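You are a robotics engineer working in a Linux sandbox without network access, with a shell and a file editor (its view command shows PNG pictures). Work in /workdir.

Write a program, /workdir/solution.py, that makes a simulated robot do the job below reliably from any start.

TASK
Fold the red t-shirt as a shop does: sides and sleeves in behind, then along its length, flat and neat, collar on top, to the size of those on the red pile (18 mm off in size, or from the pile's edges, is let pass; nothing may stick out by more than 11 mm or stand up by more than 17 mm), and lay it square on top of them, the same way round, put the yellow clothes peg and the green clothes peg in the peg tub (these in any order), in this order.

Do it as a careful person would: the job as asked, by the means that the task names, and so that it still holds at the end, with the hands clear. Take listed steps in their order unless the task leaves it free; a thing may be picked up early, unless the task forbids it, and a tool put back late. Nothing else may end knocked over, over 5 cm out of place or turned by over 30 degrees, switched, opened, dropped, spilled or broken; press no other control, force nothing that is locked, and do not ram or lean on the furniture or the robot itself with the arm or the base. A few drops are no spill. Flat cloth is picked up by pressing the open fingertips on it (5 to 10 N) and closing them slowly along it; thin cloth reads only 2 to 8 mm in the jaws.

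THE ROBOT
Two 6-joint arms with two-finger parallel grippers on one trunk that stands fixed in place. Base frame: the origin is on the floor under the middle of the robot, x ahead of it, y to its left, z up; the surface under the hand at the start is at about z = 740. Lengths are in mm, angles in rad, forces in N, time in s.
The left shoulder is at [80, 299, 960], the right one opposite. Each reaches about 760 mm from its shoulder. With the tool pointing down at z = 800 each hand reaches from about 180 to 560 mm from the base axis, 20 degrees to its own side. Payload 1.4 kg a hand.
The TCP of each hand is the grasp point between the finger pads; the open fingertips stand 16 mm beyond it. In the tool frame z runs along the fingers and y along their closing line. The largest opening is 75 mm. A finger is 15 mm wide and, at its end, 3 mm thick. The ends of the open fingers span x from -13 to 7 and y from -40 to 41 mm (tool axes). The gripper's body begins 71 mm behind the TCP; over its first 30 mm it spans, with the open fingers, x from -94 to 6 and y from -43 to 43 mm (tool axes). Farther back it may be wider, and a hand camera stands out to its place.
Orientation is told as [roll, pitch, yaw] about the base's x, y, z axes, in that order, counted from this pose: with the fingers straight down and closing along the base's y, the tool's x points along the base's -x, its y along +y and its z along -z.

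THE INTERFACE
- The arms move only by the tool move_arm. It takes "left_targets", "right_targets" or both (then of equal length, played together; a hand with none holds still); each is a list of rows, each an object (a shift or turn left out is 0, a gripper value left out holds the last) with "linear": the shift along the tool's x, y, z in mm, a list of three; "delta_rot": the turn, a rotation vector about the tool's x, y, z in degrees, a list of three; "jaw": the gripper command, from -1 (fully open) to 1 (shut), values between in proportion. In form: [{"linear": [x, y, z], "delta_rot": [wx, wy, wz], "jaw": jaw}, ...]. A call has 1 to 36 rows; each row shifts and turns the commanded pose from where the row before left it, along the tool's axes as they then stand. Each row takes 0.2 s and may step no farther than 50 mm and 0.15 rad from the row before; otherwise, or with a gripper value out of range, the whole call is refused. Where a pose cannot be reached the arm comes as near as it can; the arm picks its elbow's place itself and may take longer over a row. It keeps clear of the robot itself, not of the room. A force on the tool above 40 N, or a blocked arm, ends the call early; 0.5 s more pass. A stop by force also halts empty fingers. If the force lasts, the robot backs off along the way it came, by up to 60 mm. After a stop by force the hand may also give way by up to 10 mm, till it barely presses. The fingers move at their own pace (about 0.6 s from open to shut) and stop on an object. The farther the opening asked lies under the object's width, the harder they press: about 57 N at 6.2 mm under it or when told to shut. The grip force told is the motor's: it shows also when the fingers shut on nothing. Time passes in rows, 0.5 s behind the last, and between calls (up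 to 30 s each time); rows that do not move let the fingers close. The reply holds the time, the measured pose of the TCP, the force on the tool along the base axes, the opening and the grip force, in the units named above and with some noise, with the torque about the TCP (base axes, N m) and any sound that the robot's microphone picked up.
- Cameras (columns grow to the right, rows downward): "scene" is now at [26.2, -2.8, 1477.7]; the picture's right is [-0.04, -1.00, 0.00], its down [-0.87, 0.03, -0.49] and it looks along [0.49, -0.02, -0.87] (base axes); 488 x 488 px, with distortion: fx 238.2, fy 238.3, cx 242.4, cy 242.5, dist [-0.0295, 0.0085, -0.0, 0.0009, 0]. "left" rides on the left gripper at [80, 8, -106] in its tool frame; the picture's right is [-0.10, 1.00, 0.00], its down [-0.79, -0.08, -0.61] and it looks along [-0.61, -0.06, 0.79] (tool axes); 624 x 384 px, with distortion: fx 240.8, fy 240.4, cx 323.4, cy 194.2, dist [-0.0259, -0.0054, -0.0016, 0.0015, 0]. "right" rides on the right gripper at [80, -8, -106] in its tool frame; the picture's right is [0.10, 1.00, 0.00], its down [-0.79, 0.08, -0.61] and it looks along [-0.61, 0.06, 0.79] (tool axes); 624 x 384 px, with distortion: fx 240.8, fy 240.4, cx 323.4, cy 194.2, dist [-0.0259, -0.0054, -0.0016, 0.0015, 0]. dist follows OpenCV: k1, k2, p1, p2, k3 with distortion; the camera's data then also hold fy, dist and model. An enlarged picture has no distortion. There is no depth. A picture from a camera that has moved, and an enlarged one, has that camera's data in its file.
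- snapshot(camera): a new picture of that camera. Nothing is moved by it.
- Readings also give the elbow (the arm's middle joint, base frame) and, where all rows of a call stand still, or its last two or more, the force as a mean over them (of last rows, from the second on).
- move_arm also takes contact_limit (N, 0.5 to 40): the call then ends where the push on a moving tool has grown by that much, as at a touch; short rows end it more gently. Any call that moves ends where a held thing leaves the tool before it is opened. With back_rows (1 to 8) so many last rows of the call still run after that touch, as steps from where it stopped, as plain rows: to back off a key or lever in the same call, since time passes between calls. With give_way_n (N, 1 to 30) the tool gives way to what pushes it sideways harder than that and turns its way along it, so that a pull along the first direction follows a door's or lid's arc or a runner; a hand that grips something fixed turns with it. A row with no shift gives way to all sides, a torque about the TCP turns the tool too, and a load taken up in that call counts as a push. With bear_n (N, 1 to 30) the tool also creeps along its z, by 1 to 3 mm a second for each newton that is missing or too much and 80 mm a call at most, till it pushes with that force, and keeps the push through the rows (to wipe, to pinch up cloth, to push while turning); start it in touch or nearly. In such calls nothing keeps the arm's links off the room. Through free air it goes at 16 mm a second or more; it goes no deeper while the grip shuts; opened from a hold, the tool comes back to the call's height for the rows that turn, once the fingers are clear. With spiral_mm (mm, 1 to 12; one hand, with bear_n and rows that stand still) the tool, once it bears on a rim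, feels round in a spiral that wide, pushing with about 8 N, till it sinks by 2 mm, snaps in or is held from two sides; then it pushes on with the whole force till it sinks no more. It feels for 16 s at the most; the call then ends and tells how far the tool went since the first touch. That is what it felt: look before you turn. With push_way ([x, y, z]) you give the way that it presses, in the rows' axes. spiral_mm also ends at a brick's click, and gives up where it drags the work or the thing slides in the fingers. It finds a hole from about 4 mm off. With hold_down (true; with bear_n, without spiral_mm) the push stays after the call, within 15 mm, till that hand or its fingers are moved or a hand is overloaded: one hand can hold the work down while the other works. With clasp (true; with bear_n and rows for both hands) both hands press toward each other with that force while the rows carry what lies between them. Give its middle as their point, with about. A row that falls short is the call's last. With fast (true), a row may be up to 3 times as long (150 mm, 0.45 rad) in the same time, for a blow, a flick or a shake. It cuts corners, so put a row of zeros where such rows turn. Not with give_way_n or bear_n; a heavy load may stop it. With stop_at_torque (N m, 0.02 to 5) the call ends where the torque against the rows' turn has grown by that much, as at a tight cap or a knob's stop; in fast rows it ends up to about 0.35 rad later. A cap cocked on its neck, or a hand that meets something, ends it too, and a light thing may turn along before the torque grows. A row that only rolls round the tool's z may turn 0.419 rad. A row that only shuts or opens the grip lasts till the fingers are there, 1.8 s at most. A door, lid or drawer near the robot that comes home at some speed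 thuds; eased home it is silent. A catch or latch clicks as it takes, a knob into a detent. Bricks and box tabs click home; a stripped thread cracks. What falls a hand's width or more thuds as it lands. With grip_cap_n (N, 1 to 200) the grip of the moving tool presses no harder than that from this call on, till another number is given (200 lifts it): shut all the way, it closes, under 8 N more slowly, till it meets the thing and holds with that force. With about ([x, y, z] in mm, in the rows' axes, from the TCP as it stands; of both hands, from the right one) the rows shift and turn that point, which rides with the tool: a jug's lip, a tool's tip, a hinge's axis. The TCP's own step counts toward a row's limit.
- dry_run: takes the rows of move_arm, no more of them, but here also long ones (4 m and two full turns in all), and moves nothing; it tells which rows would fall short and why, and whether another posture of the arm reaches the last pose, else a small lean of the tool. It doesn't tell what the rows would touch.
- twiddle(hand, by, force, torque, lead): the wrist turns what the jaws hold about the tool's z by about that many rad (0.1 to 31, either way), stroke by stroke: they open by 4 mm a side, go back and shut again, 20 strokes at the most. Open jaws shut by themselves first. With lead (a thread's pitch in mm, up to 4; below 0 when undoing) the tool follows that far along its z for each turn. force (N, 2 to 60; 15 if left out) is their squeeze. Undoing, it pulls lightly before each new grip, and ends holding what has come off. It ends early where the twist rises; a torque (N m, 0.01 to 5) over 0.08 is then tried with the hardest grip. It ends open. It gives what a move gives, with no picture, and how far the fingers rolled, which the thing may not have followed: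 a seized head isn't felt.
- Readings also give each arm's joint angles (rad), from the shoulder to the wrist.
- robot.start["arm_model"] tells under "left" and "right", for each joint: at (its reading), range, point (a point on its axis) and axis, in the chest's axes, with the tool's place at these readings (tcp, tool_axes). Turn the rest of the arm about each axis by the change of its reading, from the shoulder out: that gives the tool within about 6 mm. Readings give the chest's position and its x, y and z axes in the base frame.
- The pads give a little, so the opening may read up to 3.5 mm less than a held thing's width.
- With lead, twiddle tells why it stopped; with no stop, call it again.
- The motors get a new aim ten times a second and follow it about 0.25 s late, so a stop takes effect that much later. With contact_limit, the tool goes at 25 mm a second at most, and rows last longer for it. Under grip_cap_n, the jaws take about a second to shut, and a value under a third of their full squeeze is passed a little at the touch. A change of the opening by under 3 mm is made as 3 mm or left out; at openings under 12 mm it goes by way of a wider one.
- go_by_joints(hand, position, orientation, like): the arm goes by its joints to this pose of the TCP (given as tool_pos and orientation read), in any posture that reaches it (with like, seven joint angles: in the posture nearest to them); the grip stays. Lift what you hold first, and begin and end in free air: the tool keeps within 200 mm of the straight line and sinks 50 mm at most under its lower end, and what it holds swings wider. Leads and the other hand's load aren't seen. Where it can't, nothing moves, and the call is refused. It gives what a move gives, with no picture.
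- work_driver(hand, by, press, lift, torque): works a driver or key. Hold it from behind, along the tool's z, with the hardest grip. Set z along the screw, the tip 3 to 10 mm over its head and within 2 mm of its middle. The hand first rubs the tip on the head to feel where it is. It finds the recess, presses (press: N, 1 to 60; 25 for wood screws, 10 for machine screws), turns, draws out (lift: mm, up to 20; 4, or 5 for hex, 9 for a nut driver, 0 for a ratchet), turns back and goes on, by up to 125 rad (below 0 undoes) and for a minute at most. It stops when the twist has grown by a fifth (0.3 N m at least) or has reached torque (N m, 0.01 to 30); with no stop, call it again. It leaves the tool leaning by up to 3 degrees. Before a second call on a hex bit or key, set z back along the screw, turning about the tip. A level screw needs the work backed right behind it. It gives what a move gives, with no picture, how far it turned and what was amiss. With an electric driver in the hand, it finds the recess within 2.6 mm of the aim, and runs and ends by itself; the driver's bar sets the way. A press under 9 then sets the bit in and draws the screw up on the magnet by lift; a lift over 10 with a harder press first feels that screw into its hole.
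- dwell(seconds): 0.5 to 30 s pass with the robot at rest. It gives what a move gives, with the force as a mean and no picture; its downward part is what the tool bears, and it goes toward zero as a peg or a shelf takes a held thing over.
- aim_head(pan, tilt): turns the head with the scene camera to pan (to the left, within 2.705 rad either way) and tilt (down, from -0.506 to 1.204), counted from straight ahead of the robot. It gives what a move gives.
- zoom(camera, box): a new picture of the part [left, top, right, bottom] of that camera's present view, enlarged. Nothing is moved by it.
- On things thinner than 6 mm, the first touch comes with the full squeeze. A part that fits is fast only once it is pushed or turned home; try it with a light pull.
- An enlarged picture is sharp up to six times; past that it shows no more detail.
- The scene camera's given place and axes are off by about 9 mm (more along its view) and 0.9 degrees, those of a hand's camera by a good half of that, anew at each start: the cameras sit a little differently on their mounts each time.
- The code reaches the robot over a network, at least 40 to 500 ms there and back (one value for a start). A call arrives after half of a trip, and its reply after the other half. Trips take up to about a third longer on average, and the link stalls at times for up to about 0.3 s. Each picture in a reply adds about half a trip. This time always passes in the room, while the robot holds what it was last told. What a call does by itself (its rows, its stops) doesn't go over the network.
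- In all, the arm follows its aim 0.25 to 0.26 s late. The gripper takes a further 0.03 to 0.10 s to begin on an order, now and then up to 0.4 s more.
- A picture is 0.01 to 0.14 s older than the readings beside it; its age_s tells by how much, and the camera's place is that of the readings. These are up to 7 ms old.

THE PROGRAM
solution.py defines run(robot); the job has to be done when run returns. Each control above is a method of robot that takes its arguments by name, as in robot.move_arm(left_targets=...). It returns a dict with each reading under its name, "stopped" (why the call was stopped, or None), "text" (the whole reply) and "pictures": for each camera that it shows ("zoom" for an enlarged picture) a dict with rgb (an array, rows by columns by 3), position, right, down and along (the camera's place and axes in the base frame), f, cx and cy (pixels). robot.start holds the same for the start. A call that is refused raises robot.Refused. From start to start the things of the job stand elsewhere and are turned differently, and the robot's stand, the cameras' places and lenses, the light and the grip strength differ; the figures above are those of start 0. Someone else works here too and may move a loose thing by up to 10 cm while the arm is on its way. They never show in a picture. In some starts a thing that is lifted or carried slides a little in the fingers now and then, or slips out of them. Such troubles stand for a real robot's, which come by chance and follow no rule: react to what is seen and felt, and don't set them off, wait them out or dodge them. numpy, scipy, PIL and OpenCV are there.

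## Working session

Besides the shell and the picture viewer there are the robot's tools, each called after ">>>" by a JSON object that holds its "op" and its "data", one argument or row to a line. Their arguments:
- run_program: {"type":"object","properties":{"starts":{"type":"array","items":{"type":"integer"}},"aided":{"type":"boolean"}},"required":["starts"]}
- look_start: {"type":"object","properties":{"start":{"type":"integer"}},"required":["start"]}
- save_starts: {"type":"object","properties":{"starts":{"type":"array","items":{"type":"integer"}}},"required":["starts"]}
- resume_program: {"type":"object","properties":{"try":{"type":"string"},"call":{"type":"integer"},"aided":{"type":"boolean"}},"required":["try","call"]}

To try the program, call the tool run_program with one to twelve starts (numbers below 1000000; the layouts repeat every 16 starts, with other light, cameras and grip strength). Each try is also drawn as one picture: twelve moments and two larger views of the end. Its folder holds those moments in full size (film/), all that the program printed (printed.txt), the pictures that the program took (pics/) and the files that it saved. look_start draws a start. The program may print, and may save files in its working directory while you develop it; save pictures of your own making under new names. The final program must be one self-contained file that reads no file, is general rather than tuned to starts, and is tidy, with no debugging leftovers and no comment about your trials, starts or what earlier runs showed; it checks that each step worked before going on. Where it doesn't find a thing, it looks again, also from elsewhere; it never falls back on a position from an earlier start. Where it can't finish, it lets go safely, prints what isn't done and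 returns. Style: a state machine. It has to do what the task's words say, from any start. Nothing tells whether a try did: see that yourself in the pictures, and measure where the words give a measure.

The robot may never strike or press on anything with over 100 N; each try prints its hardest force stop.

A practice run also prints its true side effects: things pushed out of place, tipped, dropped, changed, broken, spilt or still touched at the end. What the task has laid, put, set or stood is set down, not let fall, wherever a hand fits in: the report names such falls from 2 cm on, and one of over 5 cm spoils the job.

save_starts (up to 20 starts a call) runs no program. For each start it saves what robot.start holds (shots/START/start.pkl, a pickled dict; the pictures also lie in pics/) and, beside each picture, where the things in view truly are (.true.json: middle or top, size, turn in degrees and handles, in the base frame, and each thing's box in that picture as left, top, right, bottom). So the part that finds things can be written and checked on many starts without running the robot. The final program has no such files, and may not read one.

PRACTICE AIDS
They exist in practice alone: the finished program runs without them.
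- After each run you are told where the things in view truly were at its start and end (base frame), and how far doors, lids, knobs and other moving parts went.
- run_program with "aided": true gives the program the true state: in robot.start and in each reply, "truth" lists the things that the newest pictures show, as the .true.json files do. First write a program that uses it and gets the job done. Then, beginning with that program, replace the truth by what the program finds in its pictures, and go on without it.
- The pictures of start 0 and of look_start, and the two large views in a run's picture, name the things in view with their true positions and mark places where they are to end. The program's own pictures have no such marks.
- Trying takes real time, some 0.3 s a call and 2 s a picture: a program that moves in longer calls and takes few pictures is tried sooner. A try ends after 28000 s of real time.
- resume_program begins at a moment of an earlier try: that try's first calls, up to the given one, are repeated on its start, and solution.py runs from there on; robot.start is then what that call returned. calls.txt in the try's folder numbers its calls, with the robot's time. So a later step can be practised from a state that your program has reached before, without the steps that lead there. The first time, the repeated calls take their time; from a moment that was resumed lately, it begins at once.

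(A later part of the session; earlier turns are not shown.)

```bash
cd /workdir; cat dev/f4_job.py
```

```text
# ---------------------------------------------------------------- the job

PARK = {"left": (np.array([290.0, 230, 930]), attitude(-0.2)), "right": (np.array([230.0, -540, 930]), attitude(-0.9))}
COLLAR_PART = 242.0     # from the collar to the cross fold
RIDGE = 44.0            # of the cloth on each side of the cross fold, this much stands between the fingers
INSIDE = 48.0           # the cross fold is pinched this far from the edges
INWARD = 0.3            # fingers tipped toward each other by this much keep the hanging sides folded
FETCH_FORCE = 13.0
PEG_GRIP, PEG_LIFT = 28.0, 76.0


class Job:
    """The steps of the job. Each raises Trouble if it finds that it has not worked."""

    def __init__(self, robot):
        self.body = Body(robot)
        self.eyes = Eyes(self.body)
        self.left, self.right = self.body.arms["left"], self.body.arms["right"]
        self.shirt = self.home = self.pile = self.tub = self.lane = self.strip = self.load = None
        self.fold = self.hold = None
        self.pegs = {}
        self.undone = {"shirt": "the shirt is not folded and laid on the pile"}
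        self.undone.update({colour: f"the {colour} peg is not in the tub" for colour in PEGS})

    # ------------------------------------------------------------ looking

    def park(self, sides=SIDES):
        self.body.travel({side: PARK[side] for side in sides})

    def gather(self):
        """Draws in a hand that stands far out to its side, so that it does not sweep the room on its way to the table."""
        for (side, arm), sign in zip(self.body.arms.items(), SIGNS):
            (point, tool), parked = arm.goal(), arm.outward(PARK[side][0])
            if sign * (arm.outward(point) - parked) > 0.6:
                for angle in (arm.outward(point), parked):
                    self.body.travel({side: (at(arm.base + 180 * heading(angle), TABLE + 220), tool)})

    def views(self, side, spots, depth, margin):
        """The scene camera's view of some spots, then a hand camera's from over each, with the scene's between."""
        for spot in spots:
            yield self.eyes.close_up(spots, margin)
            try:
                yield self.eyes.look_at(side, at(spot, TABLE + 20), depth)
            except Barred:
                continue

    def seek(self, name, find, views):
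        for view in views:
            found = find(view)
            seen(name, view, found)  # DEV
            if found is not None:
                return found
        raise Trouble(f"the {name} is not to be seen")

    def left_views(self):
        side = 240 if self.tub is None else max(240, self.tub.origin[1] + 40)
        return self.views("left", [(300, 200), (480, 190), (260, 90), (330, side), (560, 80)], 380, 190)

    def see_tub(self):
        self.tub = self.seek("tub", find_tub, self.left_views())

    def see_peg(self, colour):
        self.pegs[colour] = self.seek(colour + " peg", lambda view: find_peg(view, colour), self.left_views())

    def pile_views(self, middle):
        return self.views("right", middle + np.array([[0, 0], [-70, 0], [70, 40]]), 400, 150)

    def see_pile(self, middle):
        """Finds the pile near a point: by its own top shirt, or by the print of the shirt laid on it."""
        def find(view):
            if self.load:
                return find_loaded_pile(view, self.load, Frame(middle, self.pile.angle))
            return find_pile(view, self.strip.frame if self.strip else self.shirt)

        self.park()
        self.pile = self.seek("pile", find, self.pile_views(middle))

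    # ------------------------------------------------------------ getting ready

    def calibrate(self):
        """Finds the spread shirt, and on it how the arms and the cameras truly stand."""
        body, eyes = self.body, self.eyes
        self.gather()
        self.park()
        aims = ((-0.3, 1.0), (-0.1, 1.1), (-0.5, 0.9))
        shirt = self.seek("spread shirt", find_flat_shirt, (eyes.aim(*aim) for aim in aims))
        overview, middle, shots = eyes.close_up(shirt.world(SHIRT)), shirt.origin[1], []
        for side, corners in (("right", ((320, max(middle - 250, -480)), (600, 0))),
                              ("left", ((310, -190), (540, min(middle + 330, 170))))):
            arm = body.arms[side]
            for pose in survey_poses(arm, shirt, *corners, 12):
                try:
                    body.travel({side: pose}, {side: OPEN})
                except Barred:
                    continue
                shots.append((side, arm.joints, eyes.hand_picture(side)))
            self.park([side])
            eyes.fit_mount(side, [picture for hand, _, picture in shots if hand == side])
        self.shirt, misfits = eyes.fit_arms(shots, shirt)
        log('misfit', misfits, 'shirt', self.shirt.origin, np.degrees(self.shirt.angle))  # DEV
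        if np.median(misfits) > 9:
            raise Trouble("the hands' pictures of the shirt do not agree")
        eyes.fit_scene(overview, self.shirt)
        eyes.scene()

    def survey(self):
        """Finds the pile and the tub, and picks a lane for the folding that both hands reach."""
        self.see_pile(self.shirt.world([170, -400]))
        self.home = self.pile
        self.see_tub()
        left_edge = min(17, rim(self.tub, TUB)[:, 1].min() - 30)
        hem = max(205, self.shirt.origin[0] - 45)
        slant = (hem - 205) / 500
        self.lane = Frame((hem, left_edge - STRIP_WIDTH / 2 + 200 * slant), -slant)

    def clear_lane(self):
        """Sets aside any peg that lies in the lane."""
        def gap(peg):
            return room(self.lane.place(Frame((245, 0), 0)), (510, STRIP_WIDTH), rim(peg, PEG))

        for colour in PEGS:
            self.see_peg(colour)
        for colour in PEGS:
            if gap(self.pegs[colour]) > 16:
                continue
            others = np.vstack([rim(self.tub, TUB)] + [rim(self.pegs[c], PEG) for c in PEGS if c != colour])
            nearest = np.clip(self.shirt.origin[0], 235, 268) + 45
            spots = [Frame(xy, 0) for xy in product(np.arange(nearest, 420, 10),
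                                                    self.tub.origin[1] + np.arange(-100, 135, 10))]
            spot = max(spots, key=lambda s: min(gap(s) - 10, room(s, (90, 50), others), 25)
                       - 0.02 * distance(s, self.pegs[colour]))
            self.move_peg(colour, lambda _: spot, TABLE)
            if gap(self.pegs[colour]) < 10:
                raise Trouble(f"the {colour} peg still lies in the way")

    # ------------------------------------------------------------ the shirt

    def take_shirt(self):
        """Pinches the line of the left fold: the left hand at the hem, the right hand at the shoulder."""
        body, left, right = self.body, self.left, self.right
        self.park()
        shirt, share = fit_pattern(self.eyes.close_up(self.shirt.world(SHIRT), 110), Outline([SHIRT]), self.shirt, 120)
        log('shirt again', self.shirt.local(shirt.origin), np.degrees(shirt.angle - self.shirt.angle), share)  # DEV
        if share > 0.5 and distance(shirt, self.shirt) > 8:
            self.shirt = shirt
        shirt, top, us = self.shirt, np.array([450, STRIP_WIDTH / 2]), np.arange(13, 46, 4.0)
        hem = us[pinch_up(body, "left", [shirt.world([u, top[1]]) for u in us], shirt.angle, 0.9)]
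        ridge = left.goal()[1].T @ at(heading(shirt.angle), 0)
        point = at(np.maximum(left.goal()[0][:2] + [3, 0], [215, -np.inf]), CLOTH + 30)
        body.glide({"left": (point, attitude(self.shirt.angle, -0.3, -0.7))})
        for _ in range(4):
            pull = next(d for d in range(400) if right.range_to(shirt.world(top - [d, 0])) < 632)
            if not pull:
                break
            point, shirt = self.draw_nearer(point, shirt, top, pull + 12)
        shoulder = shirt.world(top)
        for lean in (-0.9, -1.05, None):
            try:
                pinch_up(body, "right", [shoulder], 0.7 * right.outward(shoulder) + 0.3 * shirt.angle)
                break
            except Barred:
                if lean is None:
                    raise
                body.glide({"left": (left.goal()[0] + [0, 12, 0], attitude(self.shirt.angle, -0.3, lean))})
        self.fold = SideFold(body, self.lane, (hem, top[0]), ridge)

    def draw_nearer(self, point, shirt, top, pull):
        """Draws the shirt by its hem, back and then up, and looks where its shoulder has come to."""
        heights = np.arange(330.0)
        hanging = np.sqrt(heights ** 2 + 340 * heights)
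        gains = hanging - 170 * np.arcsinh(hanging / 170)
        back = min(pull, point[0] - 215)
        height = np.interp(np.interp(point[2] - CLOTH, heights, gains) + pull - back, gains, heights)
        point = at(point[:2] - [back, 0], CLOTH + height)
        self.body.glide({"left": (point, attitude(self.shirt.angle, -0.3, -0.7))})
        guess = shirt.place(Frame((-pull, 0), 0))
        outward = self.right.outward(guess.world(top))
        self.body.travel({"right": (at(guess.world(top) - 100 * heading(outward - 0.1), CLOTH + 130),
                                    attitude(outward - 0.2, 0.2))})
        corner = Outline([SHIRT], lambda u, v: (u > 300) & (v > 50))
        shirt, share = fit_pattern(self.eyes.hand_view("right"), corner, guess, 70, 0.4)
        log('upper', point, guess.world(top), shirt.world(top), np.degrees(shirt.angle), share)  # DEV
        return point, shirt if share > 0.3 else guess

    def fold_sides(self):
        """Hangs the shirt from the left fold and lays it down to and fro, so that both sides come to lie behind."""
        fold = self.fold
        fold.sweep(fold.hang, 15, (0, 0, -0.7), (0.3, 0.5, 0))
        fold.sweep(fold.lay_side, 10, (0, -0.1, -0.95), (0.15, 0.5, 0))
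        fold.sweep(fold.lay_front, 13, (0, -0.4, -0.3), (0.3, 0.55, -0.2), straight=0)
        withdraw(self.body, SIDES)
        self.see_strip()

    def see_strip(self):
        self.park()
        view = self.eyes.close_up(self.lane.world(rectangle(500, 260) + [250, 0]))
        self.strip = strip = Strip(cloth_outline(view, TABLE + 5, self.pile), self.lane)
        seen('strip', view, strip.frame); log('strip widths', strip.widths, 'length', strip.length, 'edges', strip.edges(245))  # DEV
        if strip.length < 440 or strip.widths.min() < 160 or strip.widths.max() > 250:
            raise Trouble("the sides of the shirt did not fold in")

    def fetch_pile(self):
        """Slides the pile up beside the shirt, where both hands reach over it."""
        outline = self.strip.frame.world(self.strip.outline)
        goal = Frame((max(335, self.shirt.origin[0] + 55), 0), max(self.strip.frame.angle, 0) + 0.05)
        beside = goal.local(outline)
        goal = goal.place(Frame((0, beside[np.abs(beside[:, 0]) < 140, 1].min() - PILE[1] / 2 - 14), 0))
        if "pile" not in self.undone:
            self.see_pile(self.pile.origin)
            self.home, self.undone["pile"] = self.pile, "the pile is not back in its place"
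        for attempt in range(5):
            off = goal.relate(self.pile)
            log('pile off', off.origin, np.degrees(off.angle))  # DEV
            if attempt and abs(off.origin[0]) < 10 and -12 < off.origin[1] < 10 and abs(off.angle) < 0.07:
                return
            aim = goal.place(Frame((0, -min(4, distance(goal, self.pile) / 40)), 0))
            slide(self.body, self.pile, aim, PILE_TOP, FETCH_FORCE)
            self.see_pile(aim.origin)
        if distance(goal, self.pile) > 30:
            raise Trouble("the pile does not come beside the shirt")

    def take_middle(self):
        """Pinches up all layers across the middle of the strip; the first pinch only raises the ridge."""
        body, frame, u = self.body, self.strip.frame, self.strip.length - COLLAR_PART
        edges = self.strip.edges(u)
        half = max(np.ptp(edges) / 2 - INSIDE, 48)
        line = frame.place(Frame((u, edges.mean()), 0))
        poses = {side: (at(line.world([0, sign * half]), CLOTH + 5), attitude(line.angle - sign * np.pi / 2, 0.5))
                 for side, sign in zip(SIDES, SIGNS)}
        body.travel({s: (poses[s][0] + at(25 * sign * line.axes[1], 90), poses[s][1]) for s, sign in zip(SIDES, SIGNS)})
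        for attempt, force in enumerate((8, 10, 10)):
            pinch(body, poses, 66, force)
            log('grip widths', [arm.width for arm in body.arms.values()])  # DEV
            if attempt and all(arm.holds(5.7 if attempt == 1 else 4.5) for arm in body.arms.values()):
                self.hold = Hold(body, line)
                return
            body.grip(SIDES, 66)
        raise Trouble("the pinch does not take all layers of the shirt")

    def lay_on_pile(self):
        """Lifts the strip by its middle, so that it doubles, and lays it on the pile from the collar end on."""
        hold, pile, hang = self.hold, self.pile.place(Frame((0, 4), 0.03)), COLLAR_PART - RIDGE
        line, collar = Frame(hold.knot[:2], hold.knot[3]), PILE[0] / 2 + 6

        def over_lane(u, height, trail, inward):
            return [*line.world([u, 0]), TABLE + height, line.angle, trail, inward * INWARD]

        def over_pile(back, height, trail, inward):
            return [*pile.world([collar - back * hang, 0]), PILE_TOP + height * hang, pile.angle, trail, inward * INWARD]

        back = max(-200, 245 - line.origin[0])
        hold.move([over_lane(-40, 90, 0.1, 0.3), over_lane(back + 60, 130, 0.2, 0.5), over_lane(back, 130, 0.3, 0.5),
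                   over_lane(back + 90, 235, 0.2, 1), over_lane(back + 110, 275, 0.2, 1)], 24)
        shot(self, 'c2')  # DEV
        hold.move([over_pile(0.08, 1.17, 0.3, 1), over_pile(-0.07, 1.15, 0.3, 1)], 22)
        shot(self, 'c3')  # DEV
        hold.move([over_pile(*knot) for knot in ((-0.04, 1.0, 0.3, 1), (0.26, 0.885, 0.3, 1), (0.61, 0.6, 0.35, 0.8),
                                                 (0.91, 0.25, 0.35, 0.3), (1.02, 0.06, 0.35, 0))], 16)
        hold.release()

    def check_shirt(self):
        """Measures the folded shirt against the pile."""
        self.park()
        pile = self.pile
        self.load = self.seek("shirt's print", lambda view: find_load(view, pile), self.pile_views(pile.origin))
        view = self.eyes.close_up(pile.world(rectangle(*PILE)), 50)
        seen('load', view, pile)  # DEV
        outline = pile.local(cloth_outline(view, PILE_TOP + 8))
        log('packet', outline.min(axis=0), outline.max(axis=0), np.ptp(outline, axis=0), 'print', self.load.points.mean(axis=0))  # DEV
        if ((np.abs(outline).max(axis=0) > np.divide(PILE, 2) + 22).any()
                or np.abs(self.load.points.mean(axis=0) - PILE_PRINT).max() > 28):
            raise Trouble("the shirt does not lie square on the pile")
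        del self.undone["shirt"]

    def return_pile(self):
        """Pushes the pile, with the shirt on it, back to where it stood."""
        for attempt in range(5):
            log('home off', self.home.relate(self.pile).origin, np.degrees(self.home.relate(self.pile).angle))  # DEV
            if distance(self.home, self.pile) < (9 if attempt < 3 else 20):
                break
            try:
                self.pile = shove(self.body, self.pile, self.home)
            except Barred:
                log('shove barred')  # DEV
                break
            self.see_pile(self.pile.origin)
        if distance(self.home, self.pile) > 35 or abs(self.home.relate(self.pile).angle) > 0.35:
            raise Trouble("the pile is not back in its place")
        self.undone.pop("pile", None)

    # ------------------------------------------------------------ the pegs

    def take_peg(self, colour, goal, level):
        """Grips a peg, after a last look from just above it, and lifts it. Returns the hand's attitude on it."""
        body, arm = self.body, self.left
        for _ in range(5):
            peg = self.pegs[colour]
            z = TUB_FLOOR if room(self.tub, TUB, peg.origin) < 0 else TABLE
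            pose = peg_grip(arm, peg, z, goal, level)
            if pose is None:
                raise Trouble(f"the {colour} peg is out of reach")
            body.travel({"left": (pose[0] + 75 * UP, pose[1])}, {"left": 48})
            view = self.eyes.hand_view("left")
            found = find_peg(view, colour)
            seen(colour + ' peg', view, found)  # DEV
            if found is None:
                self.see_peg(colour)
                continue
            self.pegs[colour] = found
            if distance(found, peg) < 12 and abs(np.sin(found.angle - peg.angle)) < 0.2:
                break
        else:
            raise Trouble(f"the {colour} peg does not stay in view")
        point = at(found.origin, pose[0][2])
        tool = spun(pose[1], wrap(2 * (found.angle - peg.angle)) / 2)
        log('peg pose', point, np.degrees(facing(tool)), tool[:, 2] * 100)  # DEV
        body.follow({"left": [(point + height * UP, tool) for height in (60, 45, 30, 18, 8, 0)]})
        body.grip(["left"], 0, grip_cap_n=PEG_GRIP)
        body.follow({"left": [(point + share * PEG_LIFT * UP, tool) for share in fractions(4)]})
        if not arm.holds(10):
            raise Trouble(f"the {colour} peg is not in the fingers")
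        return unspun(tool)

    def move_peg(self, colour, find_goal, level):
        """Carries a peg low to a goal and sets it down there. find_goal is given the hand's view, if there is one."""
        body, arm, goal = self.body, self.left, find_goal(None)
        grip = self.take_peg(colour, goal, level)
        for _ in range(4):
            pose = peg_pose(arm, goal, level + 2, grip)[1]
            if pose is None:
                raise Trouble(f"the place for the {colour} peg is out of reach")
            point, tool = pose
            body.travel({"left": (at(point, TABLE + 2 + PEG_LIFT), tool)})
            err(body, "left")  # DEV
            before, goal = goal, find_goal(self.eyes.hand_view("left"))
            if not arm.holds(10):
                raise Trouble(f"the {colour} peg slipped out of the fingers")
            if distance(before, goal) < 12 and abs(np.sin(goal.angle - before.angle)) < 0.15:
                break
        point = at(goal.origin, point[2] + PEG[0] / 2 * abs((tool @ grip.T)[2, 0]))
        tool = spun(tool, wrap(2 * (goal.angle - before.angle)) / 2)
        body.follow({"left": [(point + height * UP, tool) for height in (62, 48, 34, 22, 10, 0)]})
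        err(body, "left")  # DEV
        body.grip(["left"], arm.width + 13, grip_cap_n=200)
        body.follow({"left": [(point + height * UP, tool) for height in (12, 30, 55, 85)]})
        self.pegs[colour] = goal
        self.see_near(colour)

    def see_near(self, colour):
        """Looks for a peg with the left hand as it stands, and failing that from elsewhere."""
        views = chain([self.eyes.hand_view("left")], self.left_views())
        self.pegs[colour] = self.seek(colour + " peg", lambda view: find_peg(view, colour), views)

    def in_tub(self, colour):
        return bool((np.abs(self.tub.local(rim(self.pegs[colour], PEG))) < np.divide(TUB, 2) + 4).all())

    def berth(self, colour, view):
        """The place for a peg along one side of the tub: the side that the other peg leaves free."""
        if view is not None:
            tub = find_tub(view)
            seen('tub', view, tub)  # DEV
            self.tub = tub or self.seek("tub", find_tub, self.left_views())
        other = next(self.pegs[c] for c in PEGS if c != colour)
        away = other.origin if room(self.tub, TUB, other.origin) < 0 else self.left.base
        return self.tub.place(Frame((0, -np.copysign(17, self.tub.local(away)[1])), 0))

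    def put_pegs(self):
        """Puts each peg in the tub, unless it is seen to lie there."""
        self.park()
        self.see_tub()
        for colour in PEGS:
            self.see_peg(colour)
        for colour in PEGS:
            if not self.in_tub(colour):
                self.move_peg(colour, lambda view: self.berth(colour, view), TUB_FLOOR)
            if not self.in_tub(colour):
                raise Trouble(f"the {colour} peg does not lie in the tub")
            self.undone.pop(colour, None)

    # ------------------------------------------------------------ ending

    def let_go(self):
        """Sets down what the hands hold, opens them and takes them clear."""
        def ground(point, tool):
            lowest = min(0, ((HAND_PARTS[:, :3] - TIP) @ tool[2] - HAND_PARTS[:, 3] - 15).min())
            for frame, size, level in ((self.pile, np.add(PILE, 40), PILE_TOP + 12), (self.tub, np.add(TUB, 20), TUB_RIM)):
                if frame is not None and room(frame, size, point) < 0:
                    return level - lowest
            return TABLE + 6 - lowest

        def shift(sides, height):
            goals = {side: self.body.arms[side].goal() for side in sides}
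            if goals:
                self.body.glide({s: (at(point, height(point, tool)), tool) for s, (point, tool) in goals.items()})

        self.body.wait(0.6)
        holding = [side for side, arm in self.body.arms.items() if arm.holds()]
        for step in (lambda: shift(holding, ground), lambda: self.body.grip(SIDES, 45, grip_cap_n=200),
                     lambda: shift(SIDES, lambda point, _: max(point[2], TABLE + 150)),
                     lambda: self.park(["left"]), lambda: self.park(["right"])):
            try:
                step()
            except (Trouble, self.body.robot.Refused):
                continue


# state: (tries, the state that follows, the state to go on with when all tries have failed)
STATES = {
    "calibrate": (2, "survey", None),
    "survey": (2, "clear_lane", None),
    "clear_lane": (3, "take_shirt", "take_shirt"),
    "take_shirt": (2, "fold_sides", "put_pegs"),
    "fold_sides": (1, "fetch_pile", "put_pegs"),
    "fetch_pile": (2, "take_middle", "return_pile"),
    "take_middle": (2, "lay_on_pile", "return_pile"),
    "lay_on_pile": (1, "check_shirt", "check_shirt"),
    "check_shirt": (1, "return_pile", "return_pile"),
    "return_pile": (2, "put_pegs", "put_pegs"),
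    "put_pegs": (5, None, None),
}


def run(robot):
    job, state, failures = Job(robot), "calibrate", 0
    while state:
        tries, following, fallback = STATES[state]
        try:
            getattr(job, state)()
            state, failures = following, 0
        except (Trouble, robot.Refused) as trouble:
            print(f"{state}: {str(trouble)[:200]}")
            job.let_go()
            state, failures = (state, failures + 1) if failures + 1 < tries else (fallback, 0)
    job.let_go()
    print("Not done: " + "; ".join(job.undone.values()) + "." if job.undone else "Done.")
```

```bash
cd /workdir; cat dev/f3_hands.py; cat dev/o_base.py dev/o_lay.py
```

```text
# ---------------------------------------------------------------- pinching, holding and sliding

PINCH_FORCE = 7.0
RIDGE_THICKNESS = 2.55   # a ridge of the shirt's front and back reads more than this in the jaws, one of the front less

STRIP_WIDTH = 208.0      # between the two side folds
TAUT = 14.0              # the hands are told to stand this much farther apart than their grips
HANG_SLOPE = 0.07        # the hand at the shoulder is held higher, for the sleeve
SIDE_WAY = np.array([[230, 416], [215, 395], [195, 382], [115, 325], [0, 213.0]])
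FRONT_WAY = 214.0
TURN_AT = STRIP_WIDTH / 2 - 7 - FRONT_WAY
DIPS = (28, 28)
PUSH_FORCE = 2.0
PUSHERS = attitude(np.pi, -0.4), attitude(0, 0.72)   # for a push along x, with the fingers' flat or sloping edge
SPREAD = 3.0             # at the cross fold each hand pulls outward by this much


def pinch_poses(arm, spots, yaw, pitch=0.0, z=CLOTH, skew=0.6):
    """Poses for a pinch that the arm's reach and the base plate allow, those nearest to a wanted one first.

    spots holds places on the table, the better ones first; each pose comes with the index of its place.
    """
    choices = np.array(list(product(range(len(spots)), np.arange(-skew, skew + 0.01, 0.1), np.arange(-0.5, 0.88, 0.05))))
    for index, turned, tip in choices[np.argsort(np.sum(((choices - [0, 0, pitch]) / [3, 0.3, 0.35]) ** 2, axis=1))]:
        point, tool = at(spots[int(index)], z + 7 * abs(np.sin(tip))), attitude(yaw + turned, tip)
        q = arm.solve((point + 35 * UP, tool))
        q = q if q is None else arm.solve((point + at(6 * heading(arm.outward(point)), 0), tool))
        if q is not None:
            push = arm.give(q, -1.15 * PINCH_FORCE * UP)
            if arm.clears_plate(q + push + arm.friction(q) * np.clip(push / 0.003, -1, 1)):
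                yield int(index), (point, tool)


def pinch(body, poses, opening, force):
    """Presses the open fingertips on the cloth, closes them along it and lifts a little."""
    body.travel({s: (point + 35 * UP, tool) for s, (point, tool) in poses.items()}, dict.fromkeys(poses, opening))
    for s, (p, t) in poses.items(): log('pinch', s, p, np.degrees(facing(t)))  # DEV
    heights = [24, 14, 7, 2] + [0] * 11
    forces = force * np.r_[0, 0, 0, 0, 0.3, 0.6, np.linspace(0.85, 1.15, 9)]
    widths = np.r_[[opening] * 6, np.linspace(opening, 0, 7), 0, 0]
    tracks = {}
    for side, (point, tool) in poses.items():
        arm = body.arms[side]
        angles = [arm.reach((point + height * UP, tool), 0.3) for height in heights]
        tracks[side] = [q + arm.give(q, -push * UP) for q, push in zip(angles, forces)]
    body.run(tracks, dict.fromkeys(poses, widths), settle=False)
    for s in poses: log('closed', s, body.arms[s].pose()[0] - poses[s][0], body.arms[s].width, body.arms[s].force)  # DEV
    body.follow({s: [(point + height * UP, tool) for height in (0, 8, 16)] for s, (point, tool) in poses.items()})


def pinch_up(body, side, spots, yaw, skew=0.6):
    """Pinches up flat cloth at the first of some spots that the hand can get at, and returns that spot's index."""
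    arm, misses = body.arms[side], 0
    for index, pose in islice(pinch_poses(arm, spots, yaw, skew=skew), 14):
        try:
            pinch(body, {side: pose}, 38 + 8 * misses, PINCH_FORCE + misses)
        except Barred:
            continue
        if arm.holds(RIDGE_THICKNESS if misses < 2 else 1):
            return index
        body.grip([side], 38)
        misses += 1
        if misses == 3:
            raise Trouble(f"the {side} hand's pinch takes no cloth")
    raise Barred(f"the {side} hand cannot get at the shirt")


def withdraw(body, sides, opening=22.0):
    """Opens the fingers and draws them back along themselves."""
    body.grip(sides, opening)
    paths = {}
    for side in sides:
        point, tool = body.arms[side].goal()
        paths[side] = [(point - tool[:, 2] * back + rise * UP, tool)
                       for back, rise in ((10, 0), (22, 2), (30, 15), (30, 45), (30, 75))]
    body.follow(paths)


def carry(body, paths):
    """Takes the cloth along paths with both hands, and checks that they still have it."""
    body.follow(paths)
    err(body, *SIDES)  # DEV
    if not all(arm.holds() for arm in body.arms.values()):
        raise Trouble("the shirt slipped out of a hand")


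class SideFold:
    """Both hands' grips on the line of the left fold, and the ways that they take it.

    grips holds the u of the two grips; ridge is the line's direction in the left hand's axes.
    A way gives, for a fraction of it, the line's middle, its direction and its length.
    """

    def __init__(self, body, lane, grips, ridge):
        self.body, self.lane, self.ridge = body, lane, ridge
        self.middle, self.span, self.along = np.mean(grips), np.ptp(grips), at(heading(lane.angle), 0)
        self.ends = [body.arms[side].goal()[0] for side in SIDES]
        self.tools = {side: arm.goal()[1] for side, arm in body.arms.items()}

    def over(self, out, height):
        """A place over the lane, so far to the left of where the hands turn back."""
        return at(self.lane.world([self.middle, TURN_AT + out]), TABLE + height)

    def hang(self, t):
        """Up, till the shirt hangs free."""
        line, centre, early = self.ends[1] - self.ends[0], np.mean(self.ends, axis=0), min(1, 2 * t)
        direction = at(heading(bearing(line) + t * wrap(self.lane.angle - bearing(line))),
                       (1 - early) * line[2] / self.span + early * HANG_SLOPE)
        return (centre + (self.over(*SIDE_WAY[0]) - centre) * [t, t, min(1, 1.3 * t)], direction,
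                np.interp(t, [0, 1], [np.linalg.norm(line), self.span + TAUT]))

    def lay_side(self, t):
        """Down to the right, so that the right sleeve and side come to lie face down."""
        marks = np.r_[0, np.cumsum(np.linalg.norm(np.diff(SIDE_WAY, axis=0), axis=1))]
        out, height = (np.interp(t * marks[-1], marks, column) for column in SIDE_WAY.T)
        return self.over(out, height), self.along + np.interp(height, [290, 395], [0, HANG_SLOPE]) * UP, self.span + TAUT

    def lay_front(self, t):
        """Back to the left, which lays the front over them. The way dips, so that the left side trails in under it."""
        height = np.interp(t, [0, 1], [SIDE_WAY[-1, 1], 13]) + 10 * np.sin(np.pi * t)
        left, right = np.multiply(DIPS, np.interp(t, [0.3, 0.68, 1], [0, 1, 0]))
        return (self.over(t * FRONT_WAY, height - (left + right) / 2), self.along + (left - right) / self.span * UP,
                self.span + np.interp(t, [0.8, 1], [TAUT, 5]))

    def sweep(self, way, count, left, right, straight=1.0):
        """Goes along a way while the hands turn to two attitudes (yaw from the lane's, pitch and lean).

        The left hand is turned from its attitude so that the ridge in it stays straight, less so if that is barred.
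        """
        tools = {side: attitude(self.lane.angle + yaw, *tips) for side, (yaw, *tips) in zip(SIDES, (left, right))}
        bend = straight * cross(tools["left"] @ self.ridge, self.along)
        for change in (bend, bend / 2, 0 * bend, -0.2 * self.along):
            ends = dict(tools, left=turn(change) @ tools["left"])
            paths = {side: [] for side in SIDES}
            for t in fractions(count):
                centre, direction, length = way(t)
                for side, sign in zip(SIDES, SIGNS):
                    paths[side].append((centre - sign * length / 2 * unit(direction), swing(self.tools[side], ends[side], t)))
            try:
                carry(self.body, paths)
            except Barred:
                log('barred', change * 100)  # DEV
                continue
            self.tools = ends
            return
        raise Barred("the hands cannot take the shirt along the lane")


class Hold:
    """Both hands' grips on a line across the shirt; the frame lies in the middle of that line.

    A knot is the frame's x, y, z and angle, and how far the fingers tip toward the collar and toward each other.
    """

    def __init__(self, body, frame):
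        goals = {side: arm.goal() for side, arm in body.arms.items()}
        self.body = body
        self.grips = {s: frame.local(goals[s][0]) + [0, sign * SPREAD] for s, sign in zip(SIDES, SIGNS)}
        self.tools = {s: spun(goals[s][1], -frame.angle) for s in SIDES}
        self.knot = [*frame.origin, np.mean([goals[s][0][2] for s in SIDES]), frame.angle, 0, 0]

    def move(self, knots, step):
        """Goes through knots; where an arm is barred, the fingers trail less."""
        for ease in (0, 0.15, 0.3):
            paths = {s: [] for s in SIDES}
            for x, y, z, angle, trail, inward in resample([self.knot, *knots], step):
                for s, sign in zip(SIDES, SIGNS):
                    tool = spun(tipped(self.tools[s], [trail - ease, -sign * inward]), angle)
                    paths[s].append((at(Frame((x, y), angle).world(self.grips[s]), z), tool))
            try:
                carry(self.body, paths)
            except Barred:
                log('barred', ease)  # DEV
                continue
            self.knot = knots[-1]
            return
        raise Barred("the hands cannot carry the shirt there")

    def release(self):
        """Opens the fingers and takes them off the fold sideways."""
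        self.body.grip(SIDES, 30)
        across, paths = Frame((0, 0), self.knot[3]).axes[1], {}
        for side, sign in zip(SIDES, SIGNS):
            point, tool = self.body.arms[side].goal()
            paths[side] = [(point + at(sign * out * across, rise), tool)
                           for out, rise in ((10, 3), (22, 8), (34, 18), (42, 45), (42, 80))]
        self.body.follow(paths)


def slide(body, start, end, z, force):
    """Presses the right hand's open fingertips on a stack and slides it from one frame to another.

    The soft arm is commanded ahead by the pull that this takes; where it still falls short, it pulls harder.
    """
    arm = body.arms["right"]
    farthest = max(start, end, key=lambda frame: arm.range_to(frame.origin))
    short = max(0, arm.range_to(farthest.origin) - 560)
    grip = farthest.local(farthest.origin - short * heading(arm.outward(farthest.origin)))
    knots = np.array([[*frame.world(grip), z, frame.angle] for frame in (start, end)])
    yaw = np.average([arm.outward(knot) - knot[3] for knot in knots],
                     weights=[max(arm.range_to(knot) - 450, 20) for knot in knots])
    way, pull = unit(knots[1, :2] - knots[0, :2]), 0.3 * (force + 3.5)
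    knots[1, :2] += 4 * way

    def pose(knot):
        return knot[:3], attitude(yaw + knot[3], np.clip((arm.range_to(knot) - 470) / 230, 0, 0.6))

    def pressed(pose, pull=0.0):
        q = arm.reach(pose, 0.5)
        return q + arm.give(q, at(pull * way, -force))

    def above(pose, heights):
        return [arm.reach((pose[0] + height * UP, pose[1]), 0.5) for height in heights]

    first = pose(knots[0])
    body.travel({"right": (first[0] + 70 * UP, first[1])}, {"right": 70})
    body.run({"right": above(first, (40, 20, 8)) + [pressed(first)] * 2}, settle=False)
    astray = (arm.pose()[0] - first[0])[:2]
    goal = knots[1, :2] + astray
    log('pressed', arm.pose()[0] - first[0], arm.force)  # DEV
    knots[1, :2] += astray / 2
    path = [pressed(pose(knot), pull) for knot in resample(knots, 16)]
    body.run({"right": [pressed(first, share * pull) for share in (0.4, 0.8)] + path}, settle=False)
    for _ in range(3):
        miss = (goal - arm.pose()[0][:2]) @ way
        log('drag miss', goal - arm.pose()[0][:2], round(pull, 1), arm.force)  # DEV
        if miss < 5:
            break
        pull += min(miss, 12) / 9
        body.run({"right": [pressed(pose(knots[1]), pull)] * 2}, settle=False)
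    log('drag end', goal - arm.pose()[0][:2], arm.force)  # DEV
    body.run({"right": [pressed(arm.pose())] + above(arm.pose(), (0, 10, 30, 70))})


def shove(body, start, end):
    """Pushes the pile toward a frame with the right hand's open fingertips, set low against one of its sides.

    The push is kept nearly square to that side, and goes as far as the wrist allows. Returns where the pile is left.
    """
    arm, spin = body.arms["right"], wrap(end.angle - start.angle)
    quarter = round(bearing(Frame(start.origin, start.angle + spin / 2).local(end.origin)) / (np.pi / 2))
    depth, breadth = np.roll(PILE, quarter)
    mean = Frame(start.origin, start.angle + spin / 2 + quarter * np.pi / 2)
    ahead, aside = mean.local(end.origin)
    slant, curve = np.clip(aside / ahead, -0.55, 0.55), np.clip(spin / ahead, -1 / 600, 1 / 600)
    offset = np.clip(-slant * depth / 2 - curve * 130 ** 2, 50 - breadth / 2, breadth / 2 - 50)
    push = at(PUSH_FORCE * unit(np.dot([1, slant], mean.axes)), 0)

    def pile(gone):
        return Frame(mean.world([gone, slant * gone]), start.angle + curve * gone)

    def pose(hand, gone, gap=0.0, height=0.0):
        face = Frame(pile(gone).origin, pile(gone).angle + quarter * np.pi / 2)
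        return at(face.world([-depth / 2 - 6 - gap, offset]), TABLE + 10 + height), spun(hand, face.angle)

    def stretch(hand):
        marks = np.linspace(0, ahead, int(ahead / 15) + 2)
        return list(takewhile(lambda gone: arm.solve(pose(hand, gone), 0.05) is not None, marks))

    for hand in sorted(PUSHERS, key=lambda hand: -len(stretch(hand))):
        marks = stretch(hand)
        if len(marks) < 2:
            break
        angles = [arm.reach(pose(hand, gone), 0.05) for gone in marks]
        try:
            body.travel({"right": pose(hand, 0, 28, 125)}, {"right": OPEN})
            body.follow({"right": [pose(hand, 0, 28, height) for height in (90, 60, 36, 19, 8, 2)]})
            log('shove', hand[2, 0].round(1), start.origin, 'quarter', quarter, 'ahead', round(ahead), round(marks[-1]), 'slant', round(slant, 2), 'offset', round(offset)); err(body, "right")  # DEV
            body.run({"right": [arm.reach(pose(hand, 0, gap), 0.3) for gap in (18, 8)]
                      + [q + arm.give(q, push) for q in angles]})
        except Barred:
            log('barred')  # DEV
            body.travel({"right": (at(arm.goal()[0], TABLE + 135), arm.goal()[1])})
            continue
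        log('shoved', arm.pose()[0] - pose(hand, marks[-1])[0], arm.force, np.degrees(turn_vector(arm.pose()[1] @ pose(hand, marks[-1])[1].T)))  # DEV
        body.follow({"right": [pose(hand, marks[-1], *back) for back in ((8, 1), (20, 5), (28, 25), (28, 70), (28, 125))]})
        return pile(marks[-1])
    raise Barred("the hand cannot get at the pile's side")


def peg_pose(arm, frame, z, grip):
    """How awkward it is to hold a peg that lies at a frame on the level z, and the pose for it or None.

    grip is the hand's attitude on a peg that lies along x.
    """
    options = []
    for yaw in (frame.angle, frame.angle + np.pi):
        twist = abs(wrap(yaw - arm.outward(frame.origin)))
        point, tool = at(frame.origin, z + 6 * abs(grip[2, 0])), spun(grip, yaw)
        q = arm.solve((point - [8, 0, 2], tool), 0.55) if twist < 2.0 else None
        if q is not None and arm.solve((point + 70 * UP, arm.pose(q)[1]), 0.3) is not None:
            pose = point, arm.pose(q)[1]
            options.append((stride((point, tool), pose)[1] + 0.05 * twist + 0.03 * stride(arm.goal(), pose)[1], pose))
    return min(options, key=lambda option: option[0], default=(np.inf, None))


def unspun(tool):
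    return spun(tool, -facing(tool)[0])


def peg_grip(arm, peg, z, goal, level):
    """The pose in which to take a peg on the level z so that it can be set down flat at a goal, or None."""
    options = []
    for pitch in np.arange(-0.5, 0.51, 0.1):
        cost, pose = peg_pose(arm, peg, z, attitude(0, pitch))
        if pose is not None:
            options.append((0.3 * abs(pitch) + 2 * cost + min(peg_pose(arm, goal, level, unspun(pose[1]))[0], 9), pose))
    return min(options, key=lambda option: option[0], default=(np.inf, None))[1]


# ================================================================ DEV
import pickle, time, base64, zlib, traceback
np.set_printoptions(precision=1, suppress=True, linewidth=200)
LOGF = open('log.txt', 'a'); JOB = []; COUNT = [0]
def log(*a):
    print(*a, file=LOGF, flush=True)
class Spy:
    def __init__(self, robot):
        self._r = robot; self.start = robot.start; self.Refused = robot.Refused; self.n = 0; self.t = robot.start.get('time_s', 0); self.seen = {}; self.piles = {}; self.note(robot.start.get('truth'))
    def note(self, truth):
        for t in truth or []:
            old = self.seen.get(t['name'])
            if old and 'peg' in t['name'] and 'centre' in t and np.linalg.norm(np.subtract(old['centre'], t['centre'])) > 4: log('      moved', t['name'], old['centre'], t['centre'], t.get('yaw'), t.get('tilt'))
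            self.seen[t['name']] = t
            if 'folded' in t['name']: self.piles[t['centre'][2] > 760] = t
    def __getattr__(self, name):
        f = getattr(self._r, name)
        def g(**k):
            r = f(**k); self.n += 1
            if name == 'dry_run' and 'every row' in r['text']: return r
            rows = max([len(v) for kk, v in k.items() if kk.endswith('targets')] + [0])
            opts = {kk: v for kk, v in k.items() if not kk.endswith('targets')}
            t = r.get('time_s', self.t); self.t = t
            extra = [l for l in r['text'].split('\n') if not l.startswith(('left_', 'right_', 'left joints', 'right joints', 'chest', 'head', 'time_s', 'truth'))]
            st = ''
            if 'left_width' in r and name in ('move_arm', 'dwell', 'go_by_joints'):
                st = ' '.join(f"{s[0]}:w{r[s+'_width']} F{r[s+'_wrist_force']}" for s in SIDES if s + '_targets' in k or name != 'move_arm')
            log(f"  #{self.n} t={t} {name} {rows or ''} {opts or ''} {st} {r['stopped'] or ''} {' | '.join(extra)[:300] if name not in ('snapshot','zoom') else ''}")
            self.note(r.get('truth'))
            return r
        return g
def save_view(name, v):
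    cv2.imwrite(name + '.jpg', v.rgb[:, :, ::-1], [cv2.IMWRITE_JPEG_QUALITY, 93]); pickle.dump(vars(v), open(name + '.pkl', 'wb'))
def err(body, *sides):
    for side in sides:
        a = body.arms[side]; p, R = a.pose(); g, G = a.goal()
        log(f"{side} at {p} err {p-g} w {a.width} tool z {R[:,2]*100}")
def true_frame(job, t, turn=0):
    T0 = job.true0; S = getattr(job, 'shirt0', None) or job.shirt or T0
    return S.place(T0.relate(Frame(t['centre'], np.radians(t['yaw'] + turn))))
def seen(name, view, found):
    job = JOB[0]; R = job.body.robot; COUNT[0] += 1; tag = f"v{COUNT[0]:02d}_{name.replace(' ', '_').replace(chr(39), '')}"; save_view(tag, view); s = ''
    t = R.piles.get(True) if name == 'pile' else R.seen.get({'tub': 'peg tub'}.get(name, name.replace(' peg', ' clothes peg')))
    if t and found is not None and 'yaw' in t and job.true0:
        e = true_frame(job, t, 90 * (name == 'pile')).relate(found); s = f"ERR {e.origin} {np.degrees(wrap(2 * e.angle) / 2):.1f}"
    if name in ('strip', 'load') and 'red t-shirt' in R.seen and job.true0:
        t = R.seen['red t-shirt']; F = found if name == 'strip' else job.pile; f = lambda p: np.r_[F.local(job.shirt0.world(job.true0.local(np.array(p)))), p[2]].round().astype(int).tolist()
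        s = f"top_z {t['top_z']} neck {f(t['neck']) if t.get('neck') else None} own {[f(p) for p in t.get('own_corners', [])]}"
    if name == 'pile': s += ' ' + str([(p['centre'][:2], p['yaw']) for k, p in sorted(R.piles.items(), reverse=True)])
    log('seen', tag, 'scene' if view.place[2] > 1400 else 'hand', found if not isinstance(found, Frame) else f"{found.origin} {np.degrees(found.angle):.1f}", s)
def shot(job, name, hands=(), box=((190, 90), (700, 90), (190, -400), (700, -400))):
    save_view(name, job.eyes.close_up(np.array(box), 20))
    for s in hands: save_view(name + s, job.eyes.hand_view(s))
    t = job.body.robot.seen.get('red t-shirt')
    if t: log(name, 'truth', 'top', t['top_z'], 'neck', t.get('neck'), 'own', np.array(t.get('own_corners', 0)).astype(int).tolist())
def pack(v):
    if isinstance(v, Outline): return None
    if isinstance(v, (Frame, Strip, Hold, SideFold)): return ('@' + type(v).__name__, {k: pack(x) for k, x in vars(v).items() if k != 'body'})
    return {k: pack(x) for k, x in v.items()} if isinstance(v, dict) else v
def unpack(v, body):
    if isinstance(v, tuple) and len(v) == 2 and isinstance(v[0], str) and v[0][0] == '@':
        o = object.__new__(globals()[v[0][1:]]); vars(o).update(unpack(v[1], body))
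        if v[0] in ('@Hold', '@SideFold'): o.body = body
        return o
    return {k: unpack(x, body) for k, x in v.items()} if isinstance(v, dict) else v
def mark(job, name):
    state = dict(arms={s: dict(vars(a)) for s, a in job.body.arms.items()}, eyes=(job.eyes.shift, job.eyes.spin), n=job.body.robot.n,
                 job=pack({k: v for k, v in vars(job).items() if k not in ('body', 'eyes', 'left', 'right')}))
    pickle.dump(state, open('state_' + name + '.pkl', 'wb')); log('=====', name, job.body.robot.n, job.body.robot.t, 'wall', int(time.time()) % 100000)
HEMS = [(197,-104),(188,-188),(248,-257),(234,-245),(234,-295),(264,-282),(184,-245),(200,-200),(234,-95),(194,-100),(184,-245),(234,-245),(284,-195),(234,-245),(192,-98),(256,-90)]
def layout_of(robot):
    T = {t['name']: t for t in robot.start.get('truth') or []}
    if not T: return -1
    C = np.array(T['red t-shirt']['own_corners'])[:2, :2].mean(0)
    c = [i for i, h in enumerate(HEMS) if np.linalg.norm(C - h) < 3]
    if set(c) == {9, 14}: return min(c, key=lambda i: np.linalg.norm(C - HEMS[i]))
    if len(c) > 1:
        g = T['green clothes peg']['centre'][0] if 'green clothes peg' in T else 0
        c = [{342: 3, 269: 11, 379: 13, 281: 6, 301: 10}[min((342, 269, 379, 281, 301), key=lambda v: abs(v - g))]]
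    return c[0] if c else -1
def run(robot):
    robot = Spy(robot); job = Job(robot); JOB[:] = [job]; state, failures = 'calibrate', 0; job.true0 = None; job.lay = -1
    if robot.start['time_s'] < 1:
        t = robot.seen.get('red t-shirt'); job.lay = layout_of(robot)
        if t: hem = np.array(t['own_corners'])[:2, :2].mean(0); job.true0 = Frame(hem, bearing(np.array(t['neck'][:2]) - hem))
    else:
        saved = min(SAVED, key=lambda s: sum(np.abs(s['arms'][h]['joints'] - np.array(robot.start[h + '_joint angles'])[JOINTS]).sum() for h in SIDES))
        for h in SIDES: vars(job.body.arms[h]).update(saved['arms'][h])
        job.eyes.shift, job.eyes.spin = saved['eyes']; robot.n = saved['n']; vars(job).update(unpack(saved['job'], job.body)); state = saved['step']; job.eyes.scene()
    setup(job)
    while state:
        tries, following, fallback = STATES[state]
        try:
            mark(job, state); getattr(job, state)()
            if state == 'calibrate': job.shirt0 = job.shirt
            after(job, state)
            state, failures = following, 0
        except (Trouble, robot.Refused) as trouble:
            print(f"{state}: {str(trouble)[:150]}"); log('TROUBLE', state, trouble); log(traceback.format_exc()[-600:]); save_view('trouble_' + state, job.eyes.scene())
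            job.let_go()
            state, failures = (state, failures + 1) if failures + 1 < tries else (fallback, 0)
    mark(job, 'end'); job.let_go()
    print('t', robot.t, 'undone', list(job.undone))
def after(job, state): pass
def hook(*a): pass

ORDER = [4, 5, 6, 12, 13, 0, 3, 2, 8, 15, 1, 11, 9, 7, 10, 14]
WAYS = dict(A=[[230, 416], [215, 395], [195, 382], [115, 325], [0, 213.0]],
            B=[[240, 416], [236, 392], [130, 345], [0, 213.0]],
            C=[[265, 404], [260, 376], [120, 338], [0, 213.0]])
def setup(job):
    k = ORDER.index(job.lay) if job.lay in ORDER else 0
    job.ways = ('ABC' * 2)[k % 3:k % 3 + 3] + 'B'
    globals().update(DIPS=(28, 14))
    log('VARIANT', job.lay, job.ways)
def tru(job, name, pic=True):
    if pic: save_view(name, job.eyes.close_up(job.lane.world(rectangle(520, 420) + [270, 20]), 20))
    t = job.body.robot.seen.get('red t-shirt')
    if t:
        f = lambda p: np.r_[job.lane.local(job.shirt0.world(job.true0.local(np.array(p)))), p[2] - TABLE].round().astype(int).tolist()
        log('TRU', name, 'own', [f(p) for p in t['own_corners']], 'neck', f(t['neck']), 'top', t['top_z'] - TABLE, 'hands', *[np.r_[job.lane.local(a.pose()[0]), a.pose()[0][2] - TABLE].round().astype(int).tolist() for a in job.body.arms.values()])
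def fold_sides(job):
    fold = job.fold
    for i, w in enumerate(job.ways):
        globals()['SIDE_WAY'] = np.array(WAYS[w])
        try:
            fold.sweep((lambda t: fold.lay_side(1 - t)) if i else fold.hang, 10 if i else 15, (0, 0, -0.7), (0.3, 0.5, 0))
        except Barred:
            log('BARRED way', w)
            if i: continue
            globals()['SIDE_WAY'] = np.array(WAYS['B']); fold.sweep(fold.hang, 15, (0, 0, -0.7), (0.3, 0.5, 0))
        tru(job, f'up{i}{w}0', False); tru(job, f'up{i}{w}')
        fold.sweep(fold.lay_side, 10, (0, -0.1, -0.95), (0.15, 0.5, 0))
        tru(job, f'turn{i}{w}')
    fold.sweep(fold.lay_front, 13, (0, -0.4, -0.3), (0.3, 0.55, -0.2), straight=0)
    tru(job, 'front')
    withdraw(job.body, SIDES)
    job.see_strip()
Job.fold_sides = fold_sides
def top(job, name):
    t = job.body.robot.seen.get('red t-shirt'); log('TOP', name, t and t['top_z'])
    P = job.body.robot.piles.get(True)
    if t and P:
        F = Frame(P['centre'], np.radians(P['yaw'] + 90)); f = lambda p: np.r_[F.local(np.array(p)), p[2]].round().astype(int).tolist()
        log('REL', name, 'centre', f(t['centre']), 'corners', [f(p) for p in t['corners']], 'own', [f(p) for p in t['own_corners']])
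def side(job, name):
    try:
        yaw = job.pile.angle - np.pi / 2
        job.body.travel({'left': (at(job.pile.world([0, 190]), 850), attitude(yaw + 0.15, 1.15))})
        save_view(name, job.eyes.hand_view('left'))
    except Barred as e: log('side barred', e)
_check = Job.check_shirt
def check_shirt(job):
    try: _check(job)
    finally:
        top(job, 'laid'); side(job, 'side1'); job.park(['left'])
Job.check_shirt = check_shirt
def after(job, state):
    if state == 'return_pile':
        v = job.eyes.look_at('right', at(job.pile.origin, 790), 260); save_view('close', v); top(job, 'end')
```

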